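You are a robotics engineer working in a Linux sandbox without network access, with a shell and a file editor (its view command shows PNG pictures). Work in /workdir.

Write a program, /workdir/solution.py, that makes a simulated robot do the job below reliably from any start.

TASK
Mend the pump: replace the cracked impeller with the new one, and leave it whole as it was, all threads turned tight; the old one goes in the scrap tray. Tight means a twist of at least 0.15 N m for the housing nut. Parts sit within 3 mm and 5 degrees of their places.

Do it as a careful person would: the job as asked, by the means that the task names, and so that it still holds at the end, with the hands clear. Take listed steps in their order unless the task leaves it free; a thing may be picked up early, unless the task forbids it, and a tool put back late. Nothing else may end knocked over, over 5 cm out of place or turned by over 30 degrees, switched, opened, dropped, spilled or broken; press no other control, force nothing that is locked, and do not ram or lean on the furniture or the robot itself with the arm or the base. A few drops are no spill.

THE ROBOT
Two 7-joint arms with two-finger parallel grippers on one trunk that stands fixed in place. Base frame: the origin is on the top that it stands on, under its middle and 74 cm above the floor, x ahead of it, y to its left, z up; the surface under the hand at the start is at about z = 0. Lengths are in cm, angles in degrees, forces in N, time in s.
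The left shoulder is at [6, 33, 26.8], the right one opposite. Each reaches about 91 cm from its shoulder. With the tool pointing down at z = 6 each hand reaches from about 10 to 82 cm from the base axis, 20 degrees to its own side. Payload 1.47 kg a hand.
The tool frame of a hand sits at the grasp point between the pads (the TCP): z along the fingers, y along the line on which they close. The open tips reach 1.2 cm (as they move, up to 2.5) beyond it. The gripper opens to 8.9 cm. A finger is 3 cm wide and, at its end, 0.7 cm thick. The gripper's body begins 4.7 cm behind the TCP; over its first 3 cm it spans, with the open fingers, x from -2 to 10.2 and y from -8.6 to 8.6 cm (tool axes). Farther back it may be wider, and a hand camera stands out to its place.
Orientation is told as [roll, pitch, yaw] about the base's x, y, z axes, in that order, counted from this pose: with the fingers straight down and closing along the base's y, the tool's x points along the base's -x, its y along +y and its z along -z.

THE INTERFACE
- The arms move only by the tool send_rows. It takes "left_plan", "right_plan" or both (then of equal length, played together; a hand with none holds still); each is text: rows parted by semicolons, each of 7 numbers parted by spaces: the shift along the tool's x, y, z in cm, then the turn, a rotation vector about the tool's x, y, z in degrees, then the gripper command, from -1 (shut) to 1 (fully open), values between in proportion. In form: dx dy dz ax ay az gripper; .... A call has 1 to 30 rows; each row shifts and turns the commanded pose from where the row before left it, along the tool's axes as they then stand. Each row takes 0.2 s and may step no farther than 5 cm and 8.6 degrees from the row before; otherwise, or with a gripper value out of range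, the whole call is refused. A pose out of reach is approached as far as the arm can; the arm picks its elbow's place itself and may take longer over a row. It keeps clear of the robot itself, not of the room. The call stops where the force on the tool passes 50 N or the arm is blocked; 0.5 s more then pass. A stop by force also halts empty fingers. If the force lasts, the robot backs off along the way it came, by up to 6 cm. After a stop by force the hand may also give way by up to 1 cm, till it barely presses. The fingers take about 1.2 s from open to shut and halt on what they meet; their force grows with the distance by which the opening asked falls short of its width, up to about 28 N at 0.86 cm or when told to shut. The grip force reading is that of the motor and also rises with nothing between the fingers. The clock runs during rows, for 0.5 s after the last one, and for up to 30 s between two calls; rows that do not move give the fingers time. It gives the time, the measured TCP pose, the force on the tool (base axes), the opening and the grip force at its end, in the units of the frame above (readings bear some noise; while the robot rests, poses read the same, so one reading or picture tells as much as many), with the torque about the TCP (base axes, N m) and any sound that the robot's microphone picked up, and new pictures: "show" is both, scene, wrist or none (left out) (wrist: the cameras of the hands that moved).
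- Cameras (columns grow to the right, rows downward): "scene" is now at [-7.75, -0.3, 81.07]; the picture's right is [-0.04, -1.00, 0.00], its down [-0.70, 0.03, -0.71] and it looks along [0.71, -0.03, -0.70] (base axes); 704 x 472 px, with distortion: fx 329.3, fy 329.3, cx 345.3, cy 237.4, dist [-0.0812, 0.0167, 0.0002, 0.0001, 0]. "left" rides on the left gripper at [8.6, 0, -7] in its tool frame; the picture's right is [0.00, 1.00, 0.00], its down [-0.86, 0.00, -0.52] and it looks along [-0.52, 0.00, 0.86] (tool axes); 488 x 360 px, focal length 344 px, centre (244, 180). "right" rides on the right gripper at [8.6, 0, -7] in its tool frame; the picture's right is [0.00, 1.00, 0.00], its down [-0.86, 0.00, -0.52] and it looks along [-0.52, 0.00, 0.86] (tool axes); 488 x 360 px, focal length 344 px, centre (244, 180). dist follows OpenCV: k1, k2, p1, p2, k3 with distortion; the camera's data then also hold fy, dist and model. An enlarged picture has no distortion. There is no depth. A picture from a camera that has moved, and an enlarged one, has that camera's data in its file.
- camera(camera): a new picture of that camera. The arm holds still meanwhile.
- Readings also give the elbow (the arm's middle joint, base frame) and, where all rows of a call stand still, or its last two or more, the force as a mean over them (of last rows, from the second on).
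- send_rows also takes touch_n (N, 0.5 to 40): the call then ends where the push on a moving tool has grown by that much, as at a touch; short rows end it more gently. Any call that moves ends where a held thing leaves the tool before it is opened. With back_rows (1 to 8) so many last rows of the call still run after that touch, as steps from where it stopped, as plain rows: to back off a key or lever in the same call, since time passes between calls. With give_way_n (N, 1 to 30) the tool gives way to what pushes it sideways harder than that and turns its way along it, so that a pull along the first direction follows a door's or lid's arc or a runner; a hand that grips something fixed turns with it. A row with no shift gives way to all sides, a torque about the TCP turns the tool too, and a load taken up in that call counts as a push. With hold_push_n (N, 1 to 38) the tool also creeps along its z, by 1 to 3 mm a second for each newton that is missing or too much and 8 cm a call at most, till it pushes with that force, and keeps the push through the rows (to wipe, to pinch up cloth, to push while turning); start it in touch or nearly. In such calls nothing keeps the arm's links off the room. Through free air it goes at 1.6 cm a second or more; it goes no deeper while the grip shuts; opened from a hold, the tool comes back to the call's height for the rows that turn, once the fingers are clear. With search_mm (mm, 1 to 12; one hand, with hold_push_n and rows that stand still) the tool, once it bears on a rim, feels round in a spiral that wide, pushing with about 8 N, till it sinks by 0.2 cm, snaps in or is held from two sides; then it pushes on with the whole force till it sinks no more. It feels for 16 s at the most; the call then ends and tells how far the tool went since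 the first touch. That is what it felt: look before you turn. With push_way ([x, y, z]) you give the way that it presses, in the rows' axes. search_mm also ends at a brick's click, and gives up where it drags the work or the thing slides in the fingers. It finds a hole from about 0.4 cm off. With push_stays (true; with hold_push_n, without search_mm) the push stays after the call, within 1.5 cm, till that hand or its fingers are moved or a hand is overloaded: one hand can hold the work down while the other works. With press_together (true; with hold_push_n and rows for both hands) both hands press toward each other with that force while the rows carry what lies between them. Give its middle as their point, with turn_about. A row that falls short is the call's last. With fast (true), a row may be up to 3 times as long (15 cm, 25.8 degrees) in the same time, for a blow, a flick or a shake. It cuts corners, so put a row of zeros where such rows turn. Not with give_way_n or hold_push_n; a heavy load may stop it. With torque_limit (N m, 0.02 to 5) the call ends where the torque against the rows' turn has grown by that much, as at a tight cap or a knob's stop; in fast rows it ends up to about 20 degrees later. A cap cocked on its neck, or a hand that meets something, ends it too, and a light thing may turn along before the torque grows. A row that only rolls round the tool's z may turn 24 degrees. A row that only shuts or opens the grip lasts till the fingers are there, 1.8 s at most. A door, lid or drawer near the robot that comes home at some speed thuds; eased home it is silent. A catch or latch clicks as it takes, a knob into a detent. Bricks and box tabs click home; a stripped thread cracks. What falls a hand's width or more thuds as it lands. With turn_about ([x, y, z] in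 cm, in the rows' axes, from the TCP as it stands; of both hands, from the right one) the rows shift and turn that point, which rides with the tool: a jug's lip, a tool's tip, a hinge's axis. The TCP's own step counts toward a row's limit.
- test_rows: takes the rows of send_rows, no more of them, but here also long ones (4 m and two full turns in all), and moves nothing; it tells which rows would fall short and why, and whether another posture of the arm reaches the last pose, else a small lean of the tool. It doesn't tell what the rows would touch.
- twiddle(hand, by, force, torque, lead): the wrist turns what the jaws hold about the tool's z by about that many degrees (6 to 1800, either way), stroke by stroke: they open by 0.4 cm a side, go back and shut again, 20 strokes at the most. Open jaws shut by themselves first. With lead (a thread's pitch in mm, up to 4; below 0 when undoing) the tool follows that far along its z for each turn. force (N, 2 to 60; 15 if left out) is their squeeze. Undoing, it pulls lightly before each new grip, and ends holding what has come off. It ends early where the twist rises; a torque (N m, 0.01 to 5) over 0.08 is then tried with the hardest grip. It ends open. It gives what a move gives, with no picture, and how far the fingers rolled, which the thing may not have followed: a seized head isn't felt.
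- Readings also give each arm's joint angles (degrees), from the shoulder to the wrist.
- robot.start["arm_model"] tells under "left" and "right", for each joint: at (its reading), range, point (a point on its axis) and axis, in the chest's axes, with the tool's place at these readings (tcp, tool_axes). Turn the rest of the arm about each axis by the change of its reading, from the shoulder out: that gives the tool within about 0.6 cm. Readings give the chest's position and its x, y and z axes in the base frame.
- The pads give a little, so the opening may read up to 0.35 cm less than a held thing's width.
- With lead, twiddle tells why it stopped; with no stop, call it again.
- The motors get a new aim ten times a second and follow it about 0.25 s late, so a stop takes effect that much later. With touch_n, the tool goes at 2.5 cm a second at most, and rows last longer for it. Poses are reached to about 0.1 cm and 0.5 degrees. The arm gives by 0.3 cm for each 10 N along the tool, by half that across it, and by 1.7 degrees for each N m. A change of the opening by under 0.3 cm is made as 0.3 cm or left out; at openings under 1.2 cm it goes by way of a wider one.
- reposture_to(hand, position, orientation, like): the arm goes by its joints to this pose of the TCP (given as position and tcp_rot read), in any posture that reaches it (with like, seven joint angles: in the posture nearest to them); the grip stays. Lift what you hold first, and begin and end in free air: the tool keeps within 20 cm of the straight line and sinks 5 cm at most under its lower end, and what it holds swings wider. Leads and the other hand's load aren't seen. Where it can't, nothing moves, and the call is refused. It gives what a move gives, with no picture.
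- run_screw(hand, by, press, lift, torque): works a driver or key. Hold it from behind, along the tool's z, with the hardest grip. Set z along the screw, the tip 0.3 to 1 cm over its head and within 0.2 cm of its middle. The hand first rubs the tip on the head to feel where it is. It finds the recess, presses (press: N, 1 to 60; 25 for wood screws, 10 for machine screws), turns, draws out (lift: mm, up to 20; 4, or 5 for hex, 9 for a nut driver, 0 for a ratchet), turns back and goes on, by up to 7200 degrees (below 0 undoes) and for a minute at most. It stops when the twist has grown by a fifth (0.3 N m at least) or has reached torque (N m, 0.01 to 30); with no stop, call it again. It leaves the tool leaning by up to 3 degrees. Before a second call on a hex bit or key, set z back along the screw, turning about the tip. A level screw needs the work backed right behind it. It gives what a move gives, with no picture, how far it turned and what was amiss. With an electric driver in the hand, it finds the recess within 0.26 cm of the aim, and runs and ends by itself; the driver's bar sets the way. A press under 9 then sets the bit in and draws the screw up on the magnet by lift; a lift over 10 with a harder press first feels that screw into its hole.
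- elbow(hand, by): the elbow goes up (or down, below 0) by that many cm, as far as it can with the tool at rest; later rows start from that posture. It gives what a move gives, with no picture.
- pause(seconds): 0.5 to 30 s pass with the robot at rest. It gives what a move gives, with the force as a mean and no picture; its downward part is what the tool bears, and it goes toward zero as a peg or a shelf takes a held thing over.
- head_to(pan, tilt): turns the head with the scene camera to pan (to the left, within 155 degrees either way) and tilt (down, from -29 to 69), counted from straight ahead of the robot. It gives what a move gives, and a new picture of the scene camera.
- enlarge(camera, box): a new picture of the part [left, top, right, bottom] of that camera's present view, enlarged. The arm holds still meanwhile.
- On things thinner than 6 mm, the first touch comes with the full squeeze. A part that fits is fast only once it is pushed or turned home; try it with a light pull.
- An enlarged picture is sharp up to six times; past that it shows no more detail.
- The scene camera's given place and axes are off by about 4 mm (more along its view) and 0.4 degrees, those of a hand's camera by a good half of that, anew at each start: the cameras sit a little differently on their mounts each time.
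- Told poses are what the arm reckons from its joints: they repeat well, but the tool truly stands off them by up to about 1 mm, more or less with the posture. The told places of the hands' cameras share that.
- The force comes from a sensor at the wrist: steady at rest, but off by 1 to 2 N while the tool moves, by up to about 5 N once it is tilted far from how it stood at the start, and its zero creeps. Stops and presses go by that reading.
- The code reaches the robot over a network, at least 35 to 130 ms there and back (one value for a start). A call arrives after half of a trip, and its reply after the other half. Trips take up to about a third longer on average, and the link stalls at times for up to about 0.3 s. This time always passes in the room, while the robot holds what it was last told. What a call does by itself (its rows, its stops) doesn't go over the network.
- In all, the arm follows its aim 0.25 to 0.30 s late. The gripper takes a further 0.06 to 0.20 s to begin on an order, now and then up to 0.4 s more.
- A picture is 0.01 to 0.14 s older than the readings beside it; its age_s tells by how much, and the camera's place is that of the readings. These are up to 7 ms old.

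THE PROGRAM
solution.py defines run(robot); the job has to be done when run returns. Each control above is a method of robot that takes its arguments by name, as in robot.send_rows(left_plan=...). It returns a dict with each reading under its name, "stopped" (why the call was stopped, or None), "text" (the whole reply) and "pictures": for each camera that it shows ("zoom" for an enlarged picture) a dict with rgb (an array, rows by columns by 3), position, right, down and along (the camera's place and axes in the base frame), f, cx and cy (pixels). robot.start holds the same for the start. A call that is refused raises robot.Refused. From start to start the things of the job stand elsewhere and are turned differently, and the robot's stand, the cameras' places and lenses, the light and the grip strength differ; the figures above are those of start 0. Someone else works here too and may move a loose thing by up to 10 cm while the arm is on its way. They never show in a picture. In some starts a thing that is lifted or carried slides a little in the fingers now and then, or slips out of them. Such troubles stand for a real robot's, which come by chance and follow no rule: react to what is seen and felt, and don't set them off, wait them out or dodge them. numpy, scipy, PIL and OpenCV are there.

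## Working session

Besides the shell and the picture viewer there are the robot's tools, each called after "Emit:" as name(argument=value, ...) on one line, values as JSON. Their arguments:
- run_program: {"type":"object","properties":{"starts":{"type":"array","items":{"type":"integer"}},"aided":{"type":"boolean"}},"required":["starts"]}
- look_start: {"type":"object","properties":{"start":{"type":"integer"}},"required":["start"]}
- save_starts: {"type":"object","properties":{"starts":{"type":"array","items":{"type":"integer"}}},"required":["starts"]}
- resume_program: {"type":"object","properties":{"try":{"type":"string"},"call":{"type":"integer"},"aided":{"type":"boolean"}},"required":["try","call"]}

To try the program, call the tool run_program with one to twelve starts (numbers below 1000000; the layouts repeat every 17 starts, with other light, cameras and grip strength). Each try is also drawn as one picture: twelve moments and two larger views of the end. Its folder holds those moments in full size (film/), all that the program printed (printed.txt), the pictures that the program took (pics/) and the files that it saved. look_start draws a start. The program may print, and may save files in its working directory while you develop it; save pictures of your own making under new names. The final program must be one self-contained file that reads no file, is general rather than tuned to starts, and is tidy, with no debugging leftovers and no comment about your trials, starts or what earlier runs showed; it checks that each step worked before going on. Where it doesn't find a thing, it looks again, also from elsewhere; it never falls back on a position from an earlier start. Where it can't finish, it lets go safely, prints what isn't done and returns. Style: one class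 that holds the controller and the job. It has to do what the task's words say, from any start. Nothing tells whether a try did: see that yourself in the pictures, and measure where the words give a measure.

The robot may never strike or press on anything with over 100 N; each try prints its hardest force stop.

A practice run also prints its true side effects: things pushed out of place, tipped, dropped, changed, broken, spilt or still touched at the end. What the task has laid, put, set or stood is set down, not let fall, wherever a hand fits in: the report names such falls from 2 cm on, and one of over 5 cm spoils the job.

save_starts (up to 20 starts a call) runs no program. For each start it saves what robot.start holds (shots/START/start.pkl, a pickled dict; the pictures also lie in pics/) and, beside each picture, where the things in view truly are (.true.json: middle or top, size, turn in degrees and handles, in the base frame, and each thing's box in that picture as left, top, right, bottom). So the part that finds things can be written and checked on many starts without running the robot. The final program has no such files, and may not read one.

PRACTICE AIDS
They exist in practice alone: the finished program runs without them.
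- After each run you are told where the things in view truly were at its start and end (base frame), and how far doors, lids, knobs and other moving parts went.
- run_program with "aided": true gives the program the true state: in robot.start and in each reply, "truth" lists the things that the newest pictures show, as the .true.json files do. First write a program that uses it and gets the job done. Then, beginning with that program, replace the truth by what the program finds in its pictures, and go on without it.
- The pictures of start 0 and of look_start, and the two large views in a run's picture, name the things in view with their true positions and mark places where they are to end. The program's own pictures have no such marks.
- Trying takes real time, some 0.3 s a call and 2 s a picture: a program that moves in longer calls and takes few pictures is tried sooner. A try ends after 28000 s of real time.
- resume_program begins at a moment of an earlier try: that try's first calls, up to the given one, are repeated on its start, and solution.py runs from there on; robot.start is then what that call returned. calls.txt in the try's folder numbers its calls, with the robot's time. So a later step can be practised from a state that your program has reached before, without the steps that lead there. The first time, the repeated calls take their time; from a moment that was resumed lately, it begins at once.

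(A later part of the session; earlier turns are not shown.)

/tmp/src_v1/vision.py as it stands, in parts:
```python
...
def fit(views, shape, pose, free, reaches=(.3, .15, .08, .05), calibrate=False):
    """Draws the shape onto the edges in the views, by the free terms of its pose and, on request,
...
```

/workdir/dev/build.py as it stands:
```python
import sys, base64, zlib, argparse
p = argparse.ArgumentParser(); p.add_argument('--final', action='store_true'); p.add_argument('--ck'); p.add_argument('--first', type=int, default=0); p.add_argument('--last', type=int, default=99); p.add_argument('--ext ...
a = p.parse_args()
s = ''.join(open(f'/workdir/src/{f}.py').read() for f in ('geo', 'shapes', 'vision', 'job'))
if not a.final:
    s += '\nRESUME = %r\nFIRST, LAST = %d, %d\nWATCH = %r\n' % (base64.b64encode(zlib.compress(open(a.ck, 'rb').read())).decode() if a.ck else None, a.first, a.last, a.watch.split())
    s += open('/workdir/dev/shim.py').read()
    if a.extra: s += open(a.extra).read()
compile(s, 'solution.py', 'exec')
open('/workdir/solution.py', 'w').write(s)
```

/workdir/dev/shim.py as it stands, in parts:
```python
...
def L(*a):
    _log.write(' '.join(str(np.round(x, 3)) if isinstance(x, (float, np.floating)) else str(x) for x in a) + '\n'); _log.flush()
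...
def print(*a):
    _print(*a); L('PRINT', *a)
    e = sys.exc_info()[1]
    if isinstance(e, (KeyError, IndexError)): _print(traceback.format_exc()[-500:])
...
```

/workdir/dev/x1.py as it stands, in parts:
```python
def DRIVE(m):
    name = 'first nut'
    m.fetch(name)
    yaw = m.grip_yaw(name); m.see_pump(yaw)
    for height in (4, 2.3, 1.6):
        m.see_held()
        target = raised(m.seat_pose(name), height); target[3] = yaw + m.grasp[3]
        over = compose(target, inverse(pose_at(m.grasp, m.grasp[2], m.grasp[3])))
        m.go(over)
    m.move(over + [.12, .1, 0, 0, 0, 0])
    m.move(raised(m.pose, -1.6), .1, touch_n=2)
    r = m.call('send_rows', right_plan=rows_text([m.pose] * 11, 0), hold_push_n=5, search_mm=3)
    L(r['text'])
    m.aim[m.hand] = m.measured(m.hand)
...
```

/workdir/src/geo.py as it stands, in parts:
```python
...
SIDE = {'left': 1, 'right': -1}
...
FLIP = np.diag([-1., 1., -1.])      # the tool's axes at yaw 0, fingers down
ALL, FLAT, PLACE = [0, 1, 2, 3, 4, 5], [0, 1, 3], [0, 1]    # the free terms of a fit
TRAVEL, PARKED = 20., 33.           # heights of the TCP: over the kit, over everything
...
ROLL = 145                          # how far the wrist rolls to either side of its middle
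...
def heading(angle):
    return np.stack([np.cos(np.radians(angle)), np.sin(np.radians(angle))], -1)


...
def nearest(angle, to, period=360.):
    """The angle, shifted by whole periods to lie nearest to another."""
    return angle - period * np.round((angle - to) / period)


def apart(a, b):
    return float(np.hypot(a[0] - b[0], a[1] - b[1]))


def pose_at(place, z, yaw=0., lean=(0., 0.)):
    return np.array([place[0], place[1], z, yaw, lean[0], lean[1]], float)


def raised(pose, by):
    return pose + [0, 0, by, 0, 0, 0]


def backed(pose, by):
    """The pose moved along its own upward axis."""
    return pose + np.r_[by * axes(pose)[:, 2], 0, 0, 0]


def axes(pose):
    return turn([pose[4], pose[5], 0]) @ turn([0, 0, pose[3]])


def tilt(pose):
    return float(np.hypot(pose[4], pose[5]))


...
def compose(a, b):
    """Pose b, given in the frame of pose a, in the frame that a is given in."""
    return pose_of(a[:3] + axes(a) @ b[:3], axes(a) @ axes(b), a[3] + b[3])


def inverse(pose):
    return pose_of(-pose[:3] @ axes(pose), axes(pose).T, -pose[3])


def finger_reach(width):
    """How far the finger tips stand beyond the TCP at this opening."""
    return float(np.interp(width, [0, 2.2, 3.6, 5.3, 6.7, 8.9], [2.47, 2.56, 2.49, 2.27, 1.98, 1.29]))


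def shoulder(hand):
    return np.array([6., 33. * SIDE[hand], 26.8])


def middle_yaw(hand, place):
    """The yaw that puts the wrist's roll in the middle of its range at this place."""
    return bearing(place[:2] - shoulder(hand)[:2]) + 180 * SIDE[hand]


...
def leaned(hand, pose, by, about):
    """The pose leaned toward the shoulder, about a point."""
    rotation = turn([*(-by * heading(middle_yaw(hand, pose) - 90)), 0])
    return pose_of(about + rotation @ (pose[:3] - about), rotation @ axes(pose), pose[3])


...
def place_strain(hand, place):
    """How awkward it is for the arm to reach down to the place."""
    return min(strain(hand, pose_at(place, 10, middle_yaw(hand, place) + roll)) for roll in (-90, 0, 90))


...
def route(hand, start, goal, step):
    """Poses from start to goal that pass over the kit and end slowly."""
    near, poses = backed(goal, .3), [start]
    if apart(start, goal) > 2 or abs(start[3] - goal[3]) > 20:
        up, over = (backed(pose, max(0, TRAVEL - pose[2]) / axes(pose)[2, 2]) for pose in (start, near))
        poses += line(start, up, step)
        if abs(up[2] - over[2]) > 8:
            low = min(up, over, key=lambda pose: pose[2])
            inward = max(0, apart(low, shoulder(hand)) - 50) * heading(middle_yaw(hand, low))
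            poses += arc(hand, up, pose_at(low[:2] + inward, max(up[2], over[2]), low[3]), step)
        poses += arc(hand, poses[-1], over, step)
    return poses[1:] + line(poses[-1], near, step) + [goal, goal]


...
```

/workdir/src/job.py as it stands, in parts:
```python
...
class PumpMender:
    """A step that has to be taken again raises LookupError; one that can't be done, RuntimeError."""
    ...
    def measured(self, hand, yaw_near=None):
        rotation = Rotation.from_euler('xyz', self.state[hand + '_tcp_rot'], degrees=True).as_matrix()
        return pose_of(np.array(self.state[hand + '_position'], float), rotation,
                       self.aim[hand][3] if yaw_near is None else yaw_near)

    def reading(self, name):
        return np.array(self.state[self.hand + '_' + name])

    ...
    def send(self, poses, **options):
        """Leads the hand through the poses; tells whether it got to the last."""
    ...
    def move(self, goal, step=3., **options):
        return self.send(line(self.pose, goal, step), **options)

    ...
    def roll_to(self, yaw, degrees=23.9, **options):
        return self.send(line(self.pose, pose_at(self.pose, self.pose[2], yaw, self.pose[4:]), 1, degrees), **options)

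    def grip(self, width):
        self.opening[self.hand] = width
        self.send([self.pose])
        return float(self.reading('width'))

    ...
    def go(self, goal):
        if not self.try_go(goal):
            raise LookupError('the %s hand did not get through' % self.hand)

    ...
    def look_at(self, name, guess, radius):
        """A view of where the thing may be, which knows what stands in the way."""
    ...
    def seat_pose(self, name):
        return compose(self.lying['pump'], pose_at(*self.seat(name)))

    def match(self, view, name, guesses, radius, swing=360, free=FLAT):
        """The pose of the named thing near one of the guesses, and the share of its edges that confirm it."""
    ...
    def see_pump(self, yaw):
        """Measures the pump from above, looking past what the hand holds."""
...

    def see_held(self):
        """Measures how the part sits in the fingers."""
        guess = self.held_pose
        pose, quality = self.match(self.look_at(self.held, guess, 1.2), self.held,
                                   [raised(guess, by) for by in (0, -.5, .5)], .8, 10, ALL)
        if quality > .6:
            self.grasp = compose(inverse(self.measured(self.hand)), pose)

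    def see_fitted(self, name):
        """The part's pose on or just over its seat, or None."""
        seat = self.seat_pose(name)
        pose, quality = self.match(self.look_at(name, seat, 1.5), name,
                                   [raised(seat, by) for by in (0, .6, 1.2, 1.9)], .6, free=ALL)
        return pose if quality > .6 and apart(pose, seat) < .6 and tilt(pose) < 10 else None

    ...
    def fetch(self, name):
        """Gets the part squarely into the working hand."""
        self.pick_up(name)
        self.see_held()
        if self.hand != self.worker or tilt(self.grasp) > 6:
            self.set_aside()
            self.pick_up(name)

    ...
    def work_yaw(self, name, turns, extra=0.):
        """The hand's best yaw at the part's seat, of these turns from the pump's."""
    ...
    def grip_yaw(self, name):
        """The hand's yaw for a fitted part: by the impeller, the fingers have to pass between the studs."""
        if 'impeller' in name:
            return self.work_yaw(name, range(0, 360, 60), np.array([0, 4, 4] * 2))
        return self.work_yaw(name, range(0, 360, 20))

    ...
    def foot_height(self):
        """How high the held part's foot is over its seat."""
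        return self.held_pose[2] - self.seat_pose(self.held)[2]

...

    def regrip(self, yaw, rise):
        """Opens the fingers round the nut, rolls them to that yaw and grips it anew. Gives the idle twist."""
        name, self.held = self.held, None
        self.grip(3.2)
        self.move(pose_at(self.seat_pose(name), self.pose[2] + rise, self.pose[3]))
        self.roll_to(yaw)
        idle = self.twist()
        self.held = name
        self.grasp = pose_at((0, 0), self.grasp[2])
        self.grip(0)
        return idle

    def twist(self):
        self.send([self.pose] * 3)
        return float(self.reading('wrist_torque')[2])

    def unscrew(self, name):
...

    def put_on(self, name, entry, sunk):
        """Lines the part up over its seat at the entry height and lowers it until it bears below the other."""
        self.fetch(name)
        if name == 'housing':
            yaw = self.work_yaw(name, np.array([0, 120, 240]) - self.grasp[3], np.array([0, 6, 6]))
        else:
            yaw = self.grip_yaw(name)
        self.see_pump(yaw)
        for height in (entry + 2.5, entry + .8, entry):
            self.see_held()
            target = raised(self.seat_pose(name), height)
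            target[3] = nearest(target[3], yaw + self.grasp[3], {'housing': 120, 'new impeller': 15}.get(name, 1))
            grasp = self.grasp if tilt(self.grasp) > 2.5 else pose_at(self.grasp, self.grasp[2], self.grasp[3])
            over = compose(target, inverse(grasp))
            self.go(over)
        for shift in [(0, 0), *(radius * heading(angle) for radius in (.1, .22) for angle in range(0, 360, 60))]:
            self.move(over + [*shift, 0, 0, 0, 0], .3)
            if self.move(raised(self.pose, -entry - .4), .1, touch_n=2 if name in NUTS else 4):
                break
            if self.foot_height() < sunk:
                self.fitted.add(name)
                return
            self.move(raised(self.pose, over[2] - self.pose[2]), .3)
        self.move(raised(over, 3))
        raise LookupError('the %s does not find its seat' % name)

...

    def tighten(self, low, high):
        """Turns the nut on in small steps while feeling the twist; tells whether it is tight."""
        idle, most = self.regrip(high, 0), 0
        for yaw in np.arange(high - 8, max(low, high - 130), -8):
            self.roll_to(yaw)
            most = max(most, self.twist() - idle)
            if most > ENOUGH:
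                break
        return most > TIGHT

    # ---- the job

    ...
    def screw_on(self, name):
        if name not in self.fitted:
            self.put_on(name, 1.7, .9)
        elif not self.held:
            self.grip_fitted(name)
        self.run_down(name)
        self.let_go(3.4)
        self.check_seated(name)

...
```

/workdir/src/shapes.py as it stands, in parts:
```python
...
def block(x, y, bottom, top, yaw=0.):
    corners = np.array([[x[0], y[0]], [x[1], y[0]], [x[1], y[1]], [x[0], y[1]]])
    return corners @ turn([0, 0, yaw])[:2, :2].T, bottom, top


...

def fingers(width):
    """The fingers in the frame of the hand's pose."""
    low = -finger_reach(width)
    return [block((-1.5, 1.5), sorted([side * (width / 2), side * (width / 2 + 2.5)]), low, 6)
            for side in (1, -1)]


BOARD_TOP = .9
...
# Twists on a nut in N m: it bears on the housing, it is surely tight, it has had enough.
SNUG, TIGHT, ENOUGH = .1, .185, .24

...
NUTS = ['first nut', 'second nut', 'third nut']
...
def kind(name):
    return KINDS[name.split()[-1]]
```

View /tmp/m.png

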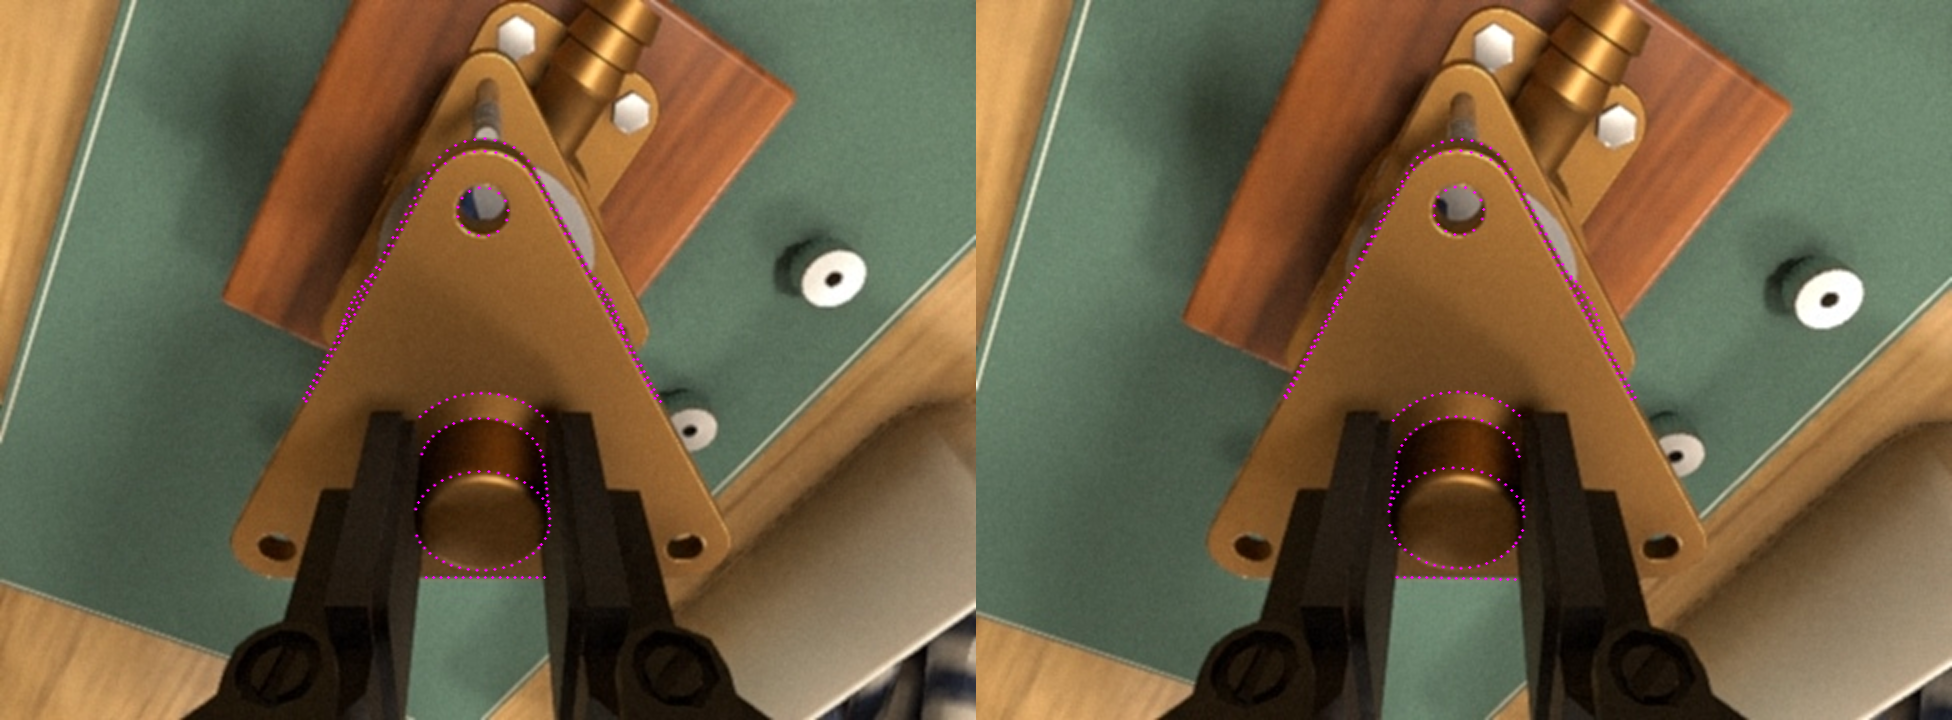

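```bash
cd /workdir && python3 - <<'E'
def sub(path, a, b):
    s = open(path).read(); assert s.count(a) == 1, (path, a, s.count(a)); open(path, 'w').write(s.replace(a, b))
open('dev/ed.py', 'w').write('''def sub(path, a, b):
    path = '/workdir/src/%s.py' % path
    s = open(path).read(); assert s.count(a) == 1, (path, a, s.count(a)); open(path, 'w').write(s.replace(a, b))
def method(name, text, path='job'):
    """Replaces the def of that name (up to the next def, comment rule or class end)."""
    import re
    path = '/workdir/src/%s.py' % path
    s = open(path).read()
    m = re.search(r'^( *)def %s\\(.*?(?=\\n+(?:\\1def |\\1@|\\1# ----|def |# ----|[A-Z_]+[ ,].*=)|\\n*\\Z)' % name, s, re.S | re.M)
    assert m, name
    open(path, 'w').write(s[:m.start()] + text.strip('\\n') + s[m.end():] if text else s[:m.start()] + s[m.end():].lstrip('\\n'))
''')
E
python3 - <<'E'
exec(open('/workdir/dev/ed.py').read())
method('fingers', '''
def fingers(width):
    """The fingers in the frame of the hand's pose."""
    sections = (1.2, .9, -finger_reach(width), 1), (1.5, 1.4, -.3, 4), (1.5, 3, 2.8, 6)
    return [block((-half, half), sorted([side * width / 2, side * (width / 2 + thick)]), bottom, top)
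            for side in (1, -1) for half, thick, bottom, top in sections]
''', 'shapes')
sub('geo', "ALL, FLAT, PLACE = [0, 1, 2, 3, 4, 5], [0, 1, 3], [0, 1]    # the free terms of a fit", "ALL, LEVEL, FLAT = [0, 1, 2, 3, 4, 5], [0, 1, 2, 3], [0, 1, 3]     # the free terms of a fit")
method('strain', '''
def stretch(hand, pose):
    """How far the wrist lies beyond an easy reach; the arm gives out at about 4."""
    axis, out = axes(pose)[:, 2], np.r_[-heading(middle_yaw(hand, pose)), 0]
    wrist = pose[:3] + 24.7 * axis - 7.6 * (out - axis * (axis @ out))
    return np.linalg.norm(wrist - shoulder(hand)) - 60


def strain(hand, pose):
    """How awkward the pose is for the arm: 0 is easy, 10 or more is at its limit."""
    near = 30 - apart(pose, shoulder(hand))
    twist = abs(pose[3] - middle_yaw(hand, pose)) - ROLL
    camera = pose[:3] + axes(pose) @ [-9, 0, 8]
    cramp = 24 - min(apart(camera, post) for post in (*map(shoulder, SIDE), (0, 0)))
    return np.maximum([stretch(hand, pose), near, twist, cramp], 0) ** 2 @ [1 / 2, 1 / 8, 1 / 40, 1 / 16]


def lofted(hand, pose):
    """The pose drawn back to the height for travel, and leaned as far as the arm needs to reach that."""
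    pose = backed(pose, max(0, TRAVEL - pose[2]) / axes(pose)[2, 2])
    while stretch(hand, pose) > 2 and tilt(pose) < 40:
        pose = leaned(hand, pose, 3, pose[:3])
    return pose
''', 'geo')
sub('geo', "up, over = (backed(pose, max(0, TRAVEL - pose[2]) / axes(pose)[2, 2]) for pose in (start, near))", "up, over = lofted(hand, start), lofted(hand, near)")
sub('geo', "pose_at(place, 10, middle_yaw(hand, place) + roll)", "pose_at(place, 14, middle_yaw(hand, place) + roll)")
sub('shapes', "SNUG, TIGHT, ENOUGH = .1, .185, .24", "SNUG, TIGHT, ENOUGH = .12, .185, .22")
method('see_held', '''
    def see_held(self):
        """Measures how the part sits in the fingers."""
        hand, guess = self.measured(self.hand), self.held_pose
        view = self.look_at(self.held, guess, 1.2)
        pose, quality = self.match(view, self.held, [raised(guess, by) for by in (0, -.5, .5)], .8, 10, ALL)
        if np.linalg.norm(pose[4:] - hand[4:]) < 2.5:
            pose = fit([view], kind(self.held)['shape'], np.r_[pose[:4], hand[4:]], LEVEL)[0]
        if quality > .6:
            self.grasp = compose(inverse(hand), pose)
''')
method('regrip', '''
    def regrip(self, yaw, rise):
        """Opens the fingers round the nut, rolls them to that yaw and grips it anew. Gives the idle twist."""
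        name, self.held = self.held, None
        self.grip(3.2)
        self.move(pose_at(self.seat_pose(name), self.pose[2] + rise, self.pose[3]))
        self.roll_to(yaw)
        idle = self.twist()
        self.held, self.grasp = name, pose_at((0, 0), self.grasp[2])
        self.grip(0)
        return idle
''')
method('twist', '''
    def twist(self):
        return float(self.reading('wrist_torque')[2])
''')
method('put_on', '''
    def put_on(self, name, entry, sunk):
        """Lines the part up over its seat at the entry height and feeds it on until it is below the other."""
        self.fetch(name)
        if name == 'housing':
            yaw = self.work_yaw(name, np.array([0, 120, 240]) - self.grasp[3], np.array([0, 6, 6]))
        else:
            yaw = self.grip_yaw(name)
        self.see_pump(yaw)
        for height in (entry + 2.5, entry + .8, entry):
            self.see_held()
            target = raised(self.seat_pose(name), height)
            target[3] = nearest(target[3], yaw + self.grasp[3], {'housing': 120, 'new impeller': 15}.get(name, 1))
            over = compose(target, inverse(self.grasp))
            self.go(over)
        if not self.move(raised(self.pose, -entry - .5), .1, touch_n=2 if name in NUTS else 4):
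            if self.foot_height() > sunk:
                self.send([self.pose] * 10, hold_push_n=5, search_mm=3)
                self.aim[self.hand] = self.measured(self.hand)
            if self.foot_height() < sunk:
                self.fitted.add(name)
                return
        self.move(raised(over, 3), .5)
        raise LookupError('the %s does not find its seat' % name)
''')
sub('job', "self.put_on(name, 1.7, .9)", "self.put_on(name, 1.7, .75)")
method('tighten', '''
    def tighten(self, low, high):
        """Turns the nut on in small steps while feeling the twist; tells whether it is tight."""
        idle, most = self.regrip(high, 0), 0
        for yaw in np.arange(high - 8, max(low, high - 110), -8):
            self.roll_to(yaw)
            most = max(most, self.twist() - idle)
            if most > ENOUGH:
                break
        return most > TIGHT
''')
E
cat > dev/x2.py <<'E'
_cs = PumpMender.check_seated
def _c(self, name):
    _cs(self, name)
    self.see_pump(self.pose[3])
    L('HOUSING', self.see_fitted('housing'))
PumpMender.check_seated = _c
E
cat > dev/tw.py <<'E'
import re, sys
# torque traces of the screwing steps
for d in sys.argv[1:]:
  print('#', d); on = False; out = []; last = None; total = 0
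  for l in open(d + '/log.txt'):
    if l.startswith('> run_down'): on = True; total = 0; last = None
    if l.startswith(('== step', 'PRINT', 'HOUSING')) and (on or not l.startswith('==')):
        print(' '.join(out)); out = []; print(l.strip()[:70], end=' : ')
    if not on: continue
    if l.startswith('> tighten'): out.append('| T:')
    if l.startswith('    -> tighten'): out.append(l.split()[-1] + '@%d' % total)
    if l.startswith('    -> see_fitted'): out.append('z' + l.split('[')[1].split()[2] if '[' in l else 'None')
    if l.startswith('> let_go'): last = None
    m = re.match(r'\s+(\d+) send \S+ (\w) \[.*?\] \[(.*?)\] F \[(.*?)\] Tz (\S+) w (\S+) j7 (\S+) (foot \S+)?(.*)', l)
    if m:
        j = float(m[7]) * (1 if m[2] == 'r' else -1)
        if m[8] and last is not None and abs(j - last) > 3:
            total += (j - last) * 1.074
            if 'torque_limit' in m[9]: out.append('<%d %d%s>' % (total, round(100 * float(m[5])), '!' if 'stopped' in m[9] else ''))
            elif not m[9].strip() and 'T:' in ' '.join(out) and abs(j - last) < 12: out.append('%d' % round(100 * float(m[5])))
        last = j
    if l.startswith('> put_on'): last = None
  print(' '.join(out))
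E
python3 dev/build.py --ck runs/020_start0/ck08.pkl --first 8 --extra dev/x2.py
```

```text
(no output)
```

Emit:
resume_program(try="020_start0", call=507, aided=true)

```text
start 0: the program ran to its end; ended at 1195 s after 345 calls; force stops 0; side effects: none; picture: runs/022_start0/film.png
truly, at the start (base frame, cm): impeller middle [75.0, 12.6, 1.9], turned -99.0 degrees; pump housing middle [60.0, -2.2, 9.9], turned -180.0 degrees; housing nut middle [60.0, -5.6, 11.5], turned -180.0 degrees; housing nut middle [64.0, 1.3, 11.5], turned -180.0 degrees; housing nut middle [56.0, 1.3, 11.5], turned -180.0 degrees; scrap tray top [81.5, -9.0, 1.3], turned 180.0 degrees; striped t-shirt middle [47.0, -31.8, 3.9], its own corners (two of the hem, then the upper outer ends) [[46.5, -39.9, 0.6], [44.7, -32.3, 0.5], [56.8, -30.2, 0.5], [39.7, -37.9, 0.7]], the middle of its top edge [52.3, -22.8, 0.5], 17% lying open; white washing basket middle [48.0, -32.7, 4.5], turned 180.0 degrees; water pump body middle [60.0, -1.0, 6.4], turned 180.0 degrees; water pump kit board middle [60.0, -3.0, 0.5], turned 180.0 degrees
truly, at the end (base frame, cm): pump housing middle [59.9, -2.1, 9.9], turned 179.0 degrees; housing nut middle [59.8, -5.6, 11.5], turned 76.0 degrees; housing nut middle [63.9, 1.3, 11.6], turned 54.0 degrees; housing nut middle [55.9, 1.3, 11.6], turned 111.0 degrees; cracked impeller middle [82.1, -8.9, 2.4], turned 117.0 degrees; scrap tray top [81.5, -9.0, 1.3], turned 180.0 degrees; blue enamel mug middle [33.4, -79.8, 16.0], turned -30.0 degrees; red enamel mug middle [15.5, -81.6, 16.0], turned -160.0 degrees; egg middle [55.0, -77.0, 14.1], turned 20.0 degrees; long gas lighter middle [-3.3, -75.0, 13.2], turned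 0.0 degrees; striped t-shirt middle [47.0, -31.8, 3.9], its own corners (two of the hem, then the upper outer ends) [[46.5, -39.9, 0.6], [44.7, -32.3, 0.5], [56.8, -30.2, 0.5], [39.7, -37.9, 0.7]], the middle of its top edge [52.3, -22.8, 0.5], 17% lying open; white washing basket middle [48.0, -32.7, 4.5], turned 180.0 degrees
To screw the first nut tight: the first nut does not get tight.
end 1194.6
```

```bash
cd /workdir && python3 dev/tw.py runs/022_start0; grep "TRUTH.*pump housing\|search_mm" runs/022_start0/log.txt | cut -c1-260
```

```text
# runs/022_start0
<149 2> <439 1> <729 2> <1019 2> <1309 2> <1599 -1>
PRINT To screw the first nut tight: the first nut does not get tight. : z10.95 <150 2> <440 -1> <727 -6!> <772 2!> | T: 14 16 22 29 True@804 z11.04 z10.45 z7.53
HOUSING [ 59.82  -0.94   7.53 -90.27   2.27   1.48] : 
== step 9 screw the second nut tight call 120 clock 888.0 : <147 2> <440 3> <733 2> <1025 -2> <1318 1> <1538 -4!> | T: 6 6 5 7 6 8 7 10 8 10 10 10 10 False@1642 <1840 -6!> | T: 3 7 10 11 12 10 9 12 18 11 13 13 12 False@1945 <1968 -8!> | T: 10 1 16 14 14 16 15 18 17 17 14 16 24 True@2073 z10.58 z7.49
HOUSING [ 59.81  -0.92   7.49 -90.72   0.83   1.15] : 
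== step 10 screw the third nut tight call 252 clock 1055.7 : <150 4> <441 -1> <732 1> <1024 -1> <1316 3> <1608 -2> <1898 8> <1993 -5!> | T: 17 20 16 16 18 23 True@2041 z10.46 z7.41
HOUSING [ 59.96  -1.01   7.41 -90.81  -0.29  -2.22] : 
== step 11 take the hands clear call 343 clock 1187.5 : 
PRINT end 1194.6 : 
    TRUTH impeller [60.0, -1.0, 8.6] t0 y180.0; pump housing [60.0, -2.1, 9.9] t0 y-179.0; housing nut [63.9, -13.0, 1.9] t0 y-123.0; housing nut [46.0, -0.9, 1.9] t0 y-5.0; housing nut [55.9, -12.9, 1.9] t0 y-34.0; cracked impeller [82.1, -8.9, 2.4] t0 y117.0
   30 send 746.2 r [59.9, -5.64, 14.19] [0.0, 0.6, -151.0] F [-1.7, -1.2, 8.4] Tz 0.01 w 2.13 j7 -9.2 foot 0.50 {'hold_push_n': 5, 'search_mm': 3} ['the right tool went since the first touch: [-0.1, -0.06, -0.03]']
    TRUTH impeller [59.9, -1.0, 8.6] t0 y179.0; pump housing [59.9, -2.1, 9.9] t0 y-180.0; housing nut [59.9, -5.6, 11.7] t0 y67.0; housing nut [45.9, -0.9, 1.9] t0 y-5.0; water pump body [59.9, -1.0, 6.4] t0 y180.0
    TRUTH pump housing [59.9, -2.2, 10.0] t2 y180.0; housing nut [59.9, -5.6, 11.5] t0 y76.0
    TRUTH pump housing [59.9, -2.1, 9.9] t1 y179.0; housing nut [59.8, -5.6, 11.5] t1 y76.0; housing nut [63.9, 1.3, 11.6] t0 y50.0; water pump kit board [60.0, -3.0, 0.5] t0 y180.0; scrap tray [81.5, -9.0, 2.3] t0 y180.0
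    TRUTH pump housing [59.9, -2.1, 9.9] t0 y179.0; housing nut [59.8, -5.6, 11.5] t0 y76.0; housing nut [63.9, 1.3, 11.6] t0 y54.0; housing nut [55.9, 1.3, 11.6] t0 y111.0
```

```bash
cd /workdir; for s in 0 9 3 14; do echo "# $s"; awk '/== step 1 /,/== step 4/' runs/020_start$s/log.txt | grep -o "== step [0-9]*\|pump housing \[[^;]*" | tr '\n' ' '; echo; done; for s in 0 14; do for k in 1 2 3; do awk "/== step $k /,/== step $((k+1))/" runs/020_start$s/log.txt | grep "foot" | awk '{printf "%s ", $0 ~ /touch_n/ ? ($0 ~ /TOUCH/ ? "|" : "free") : ""; for(i=1;i<=NF;i++) if($i=="Tz") printf "%d ", $(i+1)*100}' | cut -c1-200; echo; done; done; sed -n '/touch_n.: 2/,/PRINT/p' runs/022_start0/log.txt | awk '/foot|search/' | sed -n '1,30p' | cut -c1-175
```

```text
# 0
== step 1 == step 2 pump housing [60.0, -2.1, 9.9] t0 y-180.0 == step 3 == step 4 
# 9
== step 1 == step 2 == step 3 pump housing [32.2, -4.9, 9.9] t0 y-90.0 == step 4 
# 3
== step 1 == step 2 == step 3 pump housing [27.2, -19.9, 9.9] t0 y-90.0 == step 4 
# 14
== step 1 == step 2 pump housing [27.2, -9.9, 9.9] t0 y-90.0 == step 3 pump housing [27.3, -9.9, 9.9] t0 y-90.0 == step 4 
 4  2  0  -3  0  -1  1  -3  -1  -3  1  -3 | 2  2  -2  -2 | 1  0  1  0 free 0  0 free 1 | 1 

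 3  -2  1  3  -1  -2 | 3  3  1  -1 | 3  3  -2  -2 | 1  -1  1  1 | 0  3  -2  -1 | 4  2  0  0 free 0  1 free 3 | 1 

 -2  -1  0  -1  -2  -3  1  -2  -2  -2  0  -2 | 2  2  -2  -3 | 2  1  0  0 free -1  -1 free 1 | -1 

 10  -4  0  -4  -3  -4  1  -2  -2  -2  0  -1 | 2  2  -2  -3 | -1  -1  -1  -2 free -1  -1 free 0 | 1 

 0  -2  -2  -2  -2  -3  0  -3  -1  -3  0  -2 | -1  3  -1  -1 | 2  2  -2  -1 free -2  0 free 0 | 0 

 -2  -2  -1  -2 | 2  2  -2  -3 | 2  0  0  -2 | 2  2  -2  -3 | -3  -1  0  -3 | 2  2  -2  -2 | 2  2  -1  -2 free -1  0 free 0 | 0 

   29 send 728.2 r [59.99, -5.61, 14.71] [-0.1, 0.0, -149.9] F [-0.3, -0.1, 0.3] Tz 0.01 w 2.24 j7 -10.6 foot 1.01 {'touch_n': 2} ['stopped in row 9 (right hand): TOUCH']
   30 send 746.2 r [59.9, -5.64, 14.19] [0.0, 0.6, -151.0] F [-1.7, -1.2, 8.4] Tz 0.01 w 2.13 j7 -9.2 foot 0.50 {'hold_push_n': 5, 'search_mm': 3} ['the right tool went since 
   33 send 747.2 r [59.94, -5.66, 14.19] [-0.1, 0.7, -148.4] F [-0.2, -1.5, 8.1] Tz -0.01 w 2.13 j7 -11.8 foot 0.50 {'torque_limit': 0.2} 
   34 send 751.6 r [59.9, -5.66, 14.15] [0.1, 0.6, 62.1] F [-2.2, -1.6, 8.3] Tz 0.02 w 2.13 j7 127.8 foot 0.46 {'torque_limit': 0.2} 
   38 send 758.6 r [59.84, -5.62, 13.54] [-0.5, 0.4, -7.8] F [-1.4, -2.4, 0.5] Tz -0.01 w 2.29 j7 -142.0 foot -0.15  
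   39 send 763.0 r [59.89, -5.67, 13.47] [0.1, 0.4, 61.9] F [1.7, -3.9, 0.0] Tz 0.01 w 2.29 j7 128.0 foot -0.23 {'torque_limit': 0.2} 
   43 send 770.4 r [59.87, -5.61, 13.51] [-0.4, 0.5, -7.9] F [-1.1, -2.7, 0.6] Tz 0.01 w 2.13 j7 -141.8 foot -0.18  
   44 send 774.8 r [59.86, -5.68, 13.39] [0.2, 0.2, 62.0] F [-0.7, -4.0, 0.1] Tz 0.02 w 2.13 j7 128.1 foot -0.31 {'torque_limit': 0.2} 
   48 send 781.9 r [59.82, -5.6, 13.44] [-0.4, 0.4, -7.9] F [-0.8, -2.0, 0.8] Tz -0.01 w 2.29 j7 -141.5 foot -0.26  
   49 send 786.4 r [59.86, -5.66, 13.38] [0.2, 0.3, 61.9] F [-1.6, -3.8, 0.5] Tz 0.02 w 2.29 j7 128.4 foot -0.32 {'torque_limit': 0.2} 
   53 send 793.5 r [59.86, -5.57, 13.32] [-0.3, 0.2, -7.7] F [-0.8, -2.6, 0.8] Tz 0.02 w 2.21 j7 -141.6 foot -0.38  
   54 send 798.0 r [59.85, -5.66, 13.24] [0.3, 0.2, 62.0] F [0.1, -3.2, -0.1] Tz 0.02 w 2.13 j7 128.3 foot -0.46 {'torque_limit': 0.2} 
   58 send 804.8 r [59.85, -5.58, 13.24] [-0.2, 0.2, -7.5] F [-1.1, -2.3, 0.4] Tz 0.01 w 2.29 j7 -141.9 foot -0.46  
   59 send 809.2 r [59.88, -5.62, 13.16] [0.2, 0.4, 62.4] F [0.6, -2.5, 0.2] Tz -0.01 w 2.29 j7 128.0 foot -0.54 {'torque_limit': 0.2} 
   149 send 917.7 r [64.0, 1.31, 14.28] [0.1, 0.0, -150.9] F [0.7, 0.2, 0.5] Tz -0.01 w 2.16 j7 -3.5 foot 0.54 {'touch_n': 2} ['stopped in row 13 (right hand): TOUCH']
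   152 send 918.8 r [63.99, 1.31, 14.28] [0.1, -0.1, -148.3] F [0.0, 0.1, 0.2] Tz -0.1 w 2.16 j7 -5.9 foot 0.54 {'torque_limit': 0.2} ['stopped in row 1 (right hand): the torq
   153 send 923.2 r [63.85, 1.19, 14.25] [0.0, -0.2, 65.3] F [0.7, -0.8, -1.9] Tz 0.02 w 2.16 j7 131.8 foot 0.51 {'torque_limit': 0.2} 
   157 send 929.7 r [63.86, 1.26, 14.3] [-0.1, -0.2, -4.7] F [-0.7, -1.8, 0.0] Tz 0.01 w 2.29 j7 -140.3 foot 0.56  
   158 send 934.2 r [63.9, 1.29, 14.22] [-0.1, 0.4, 65.4] F [-1.0, -3.1, 0.3] Tz 0.03 w 2.29 j7 132.3 foot 0.48 {'torque_limit': 0.2} 
   162 send 940.8 r [63.97, 1.3, 14.19] [0.0, -0.2, -4.5] F [-0.6, -2.8, 0.6] Tz 0.01 w 2.13 j7 -140.5 foot 0.45  
   163 send 945.2 r [63.92, 1.36, 14.11] [0.0, 0.0, 65.2] F [1.6, -0.3, 0.2] Tz 0.02 w 2.13 j7 132.2 foot 0.37 {'torque_limit': 0.2} 
   167 send 952.3 r [63.92, 1.33, 14.08] [-0.1, -0.2, -4.2] F [-0.5, -2.6, 0.5] Tz 0.01 w 2.29 j7 -140.6 foot 0.34  
   168 send 957.6 r [63.91, 1.34, 14.0] [-0.1, 0.2, 65.9] F [1.1, -0.3, 0.4] Tz -0.02 w 2.29 j7 131.7 foot 0.26 {'torque_limit': 0.2} 
   172 send 964.9 r [63.89, 1.32, 14.03] [-0.1, -0.2, -4.3] F [-0.2, -2.5, 0.2] Tz 0.03 w 2.21 j7 -140.5 foot 0.29  
   173 send 969.3 r [63.89, 1.29, 13.95] [0.0, 0.0, 65.6] F [-1.2, -2.8, 0.6] Tz 0.01 w 2.16 j7 131.6 foot 0.21 {'torque_limit': 0.2} 
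   177 send 975.9 r [63.91, 1.3, 13.89] [0.0, -0.2, -4.1] F [-0.6, -2.1, 0.4] Tz 0.01 w 2.29 j7 -140.9 foot 0.15  
   178 send 980.8 r [63.93, 1.28, 13.86] [0.2, 0.2, 136.9] F [0.0, -1.0, 0.3] Tz -0.04 w 2.13 j7 64.3 foot 0.12 {'torque_limit': 0.2} ['stopped in row 16 (right hand): the tor
   182 send 987.1 r [63.82, 1.32, 13.85] [-0.1, -0.2, -4.4] F [0.6, 1.0, 0.1] Tz 0.03 w 2.21 j7 -139.3 foot 0.11  
   183 send 987.9 r [63.83, 1.33, 13.85] [-0.1, -0.1, -11.9] F [0.3, 0.4, 0.3] Tz 0.06 w 2.21 j7 -132.1 foot 0.11  
   184 send 988.7 r [63.83, 1.35, 13.85] [-0.2, -0.1, -20.1] F [1.2, 0.7, 0.3] Tz 0.06 w 2.21 j7 -124.5 foot 0.11  
```

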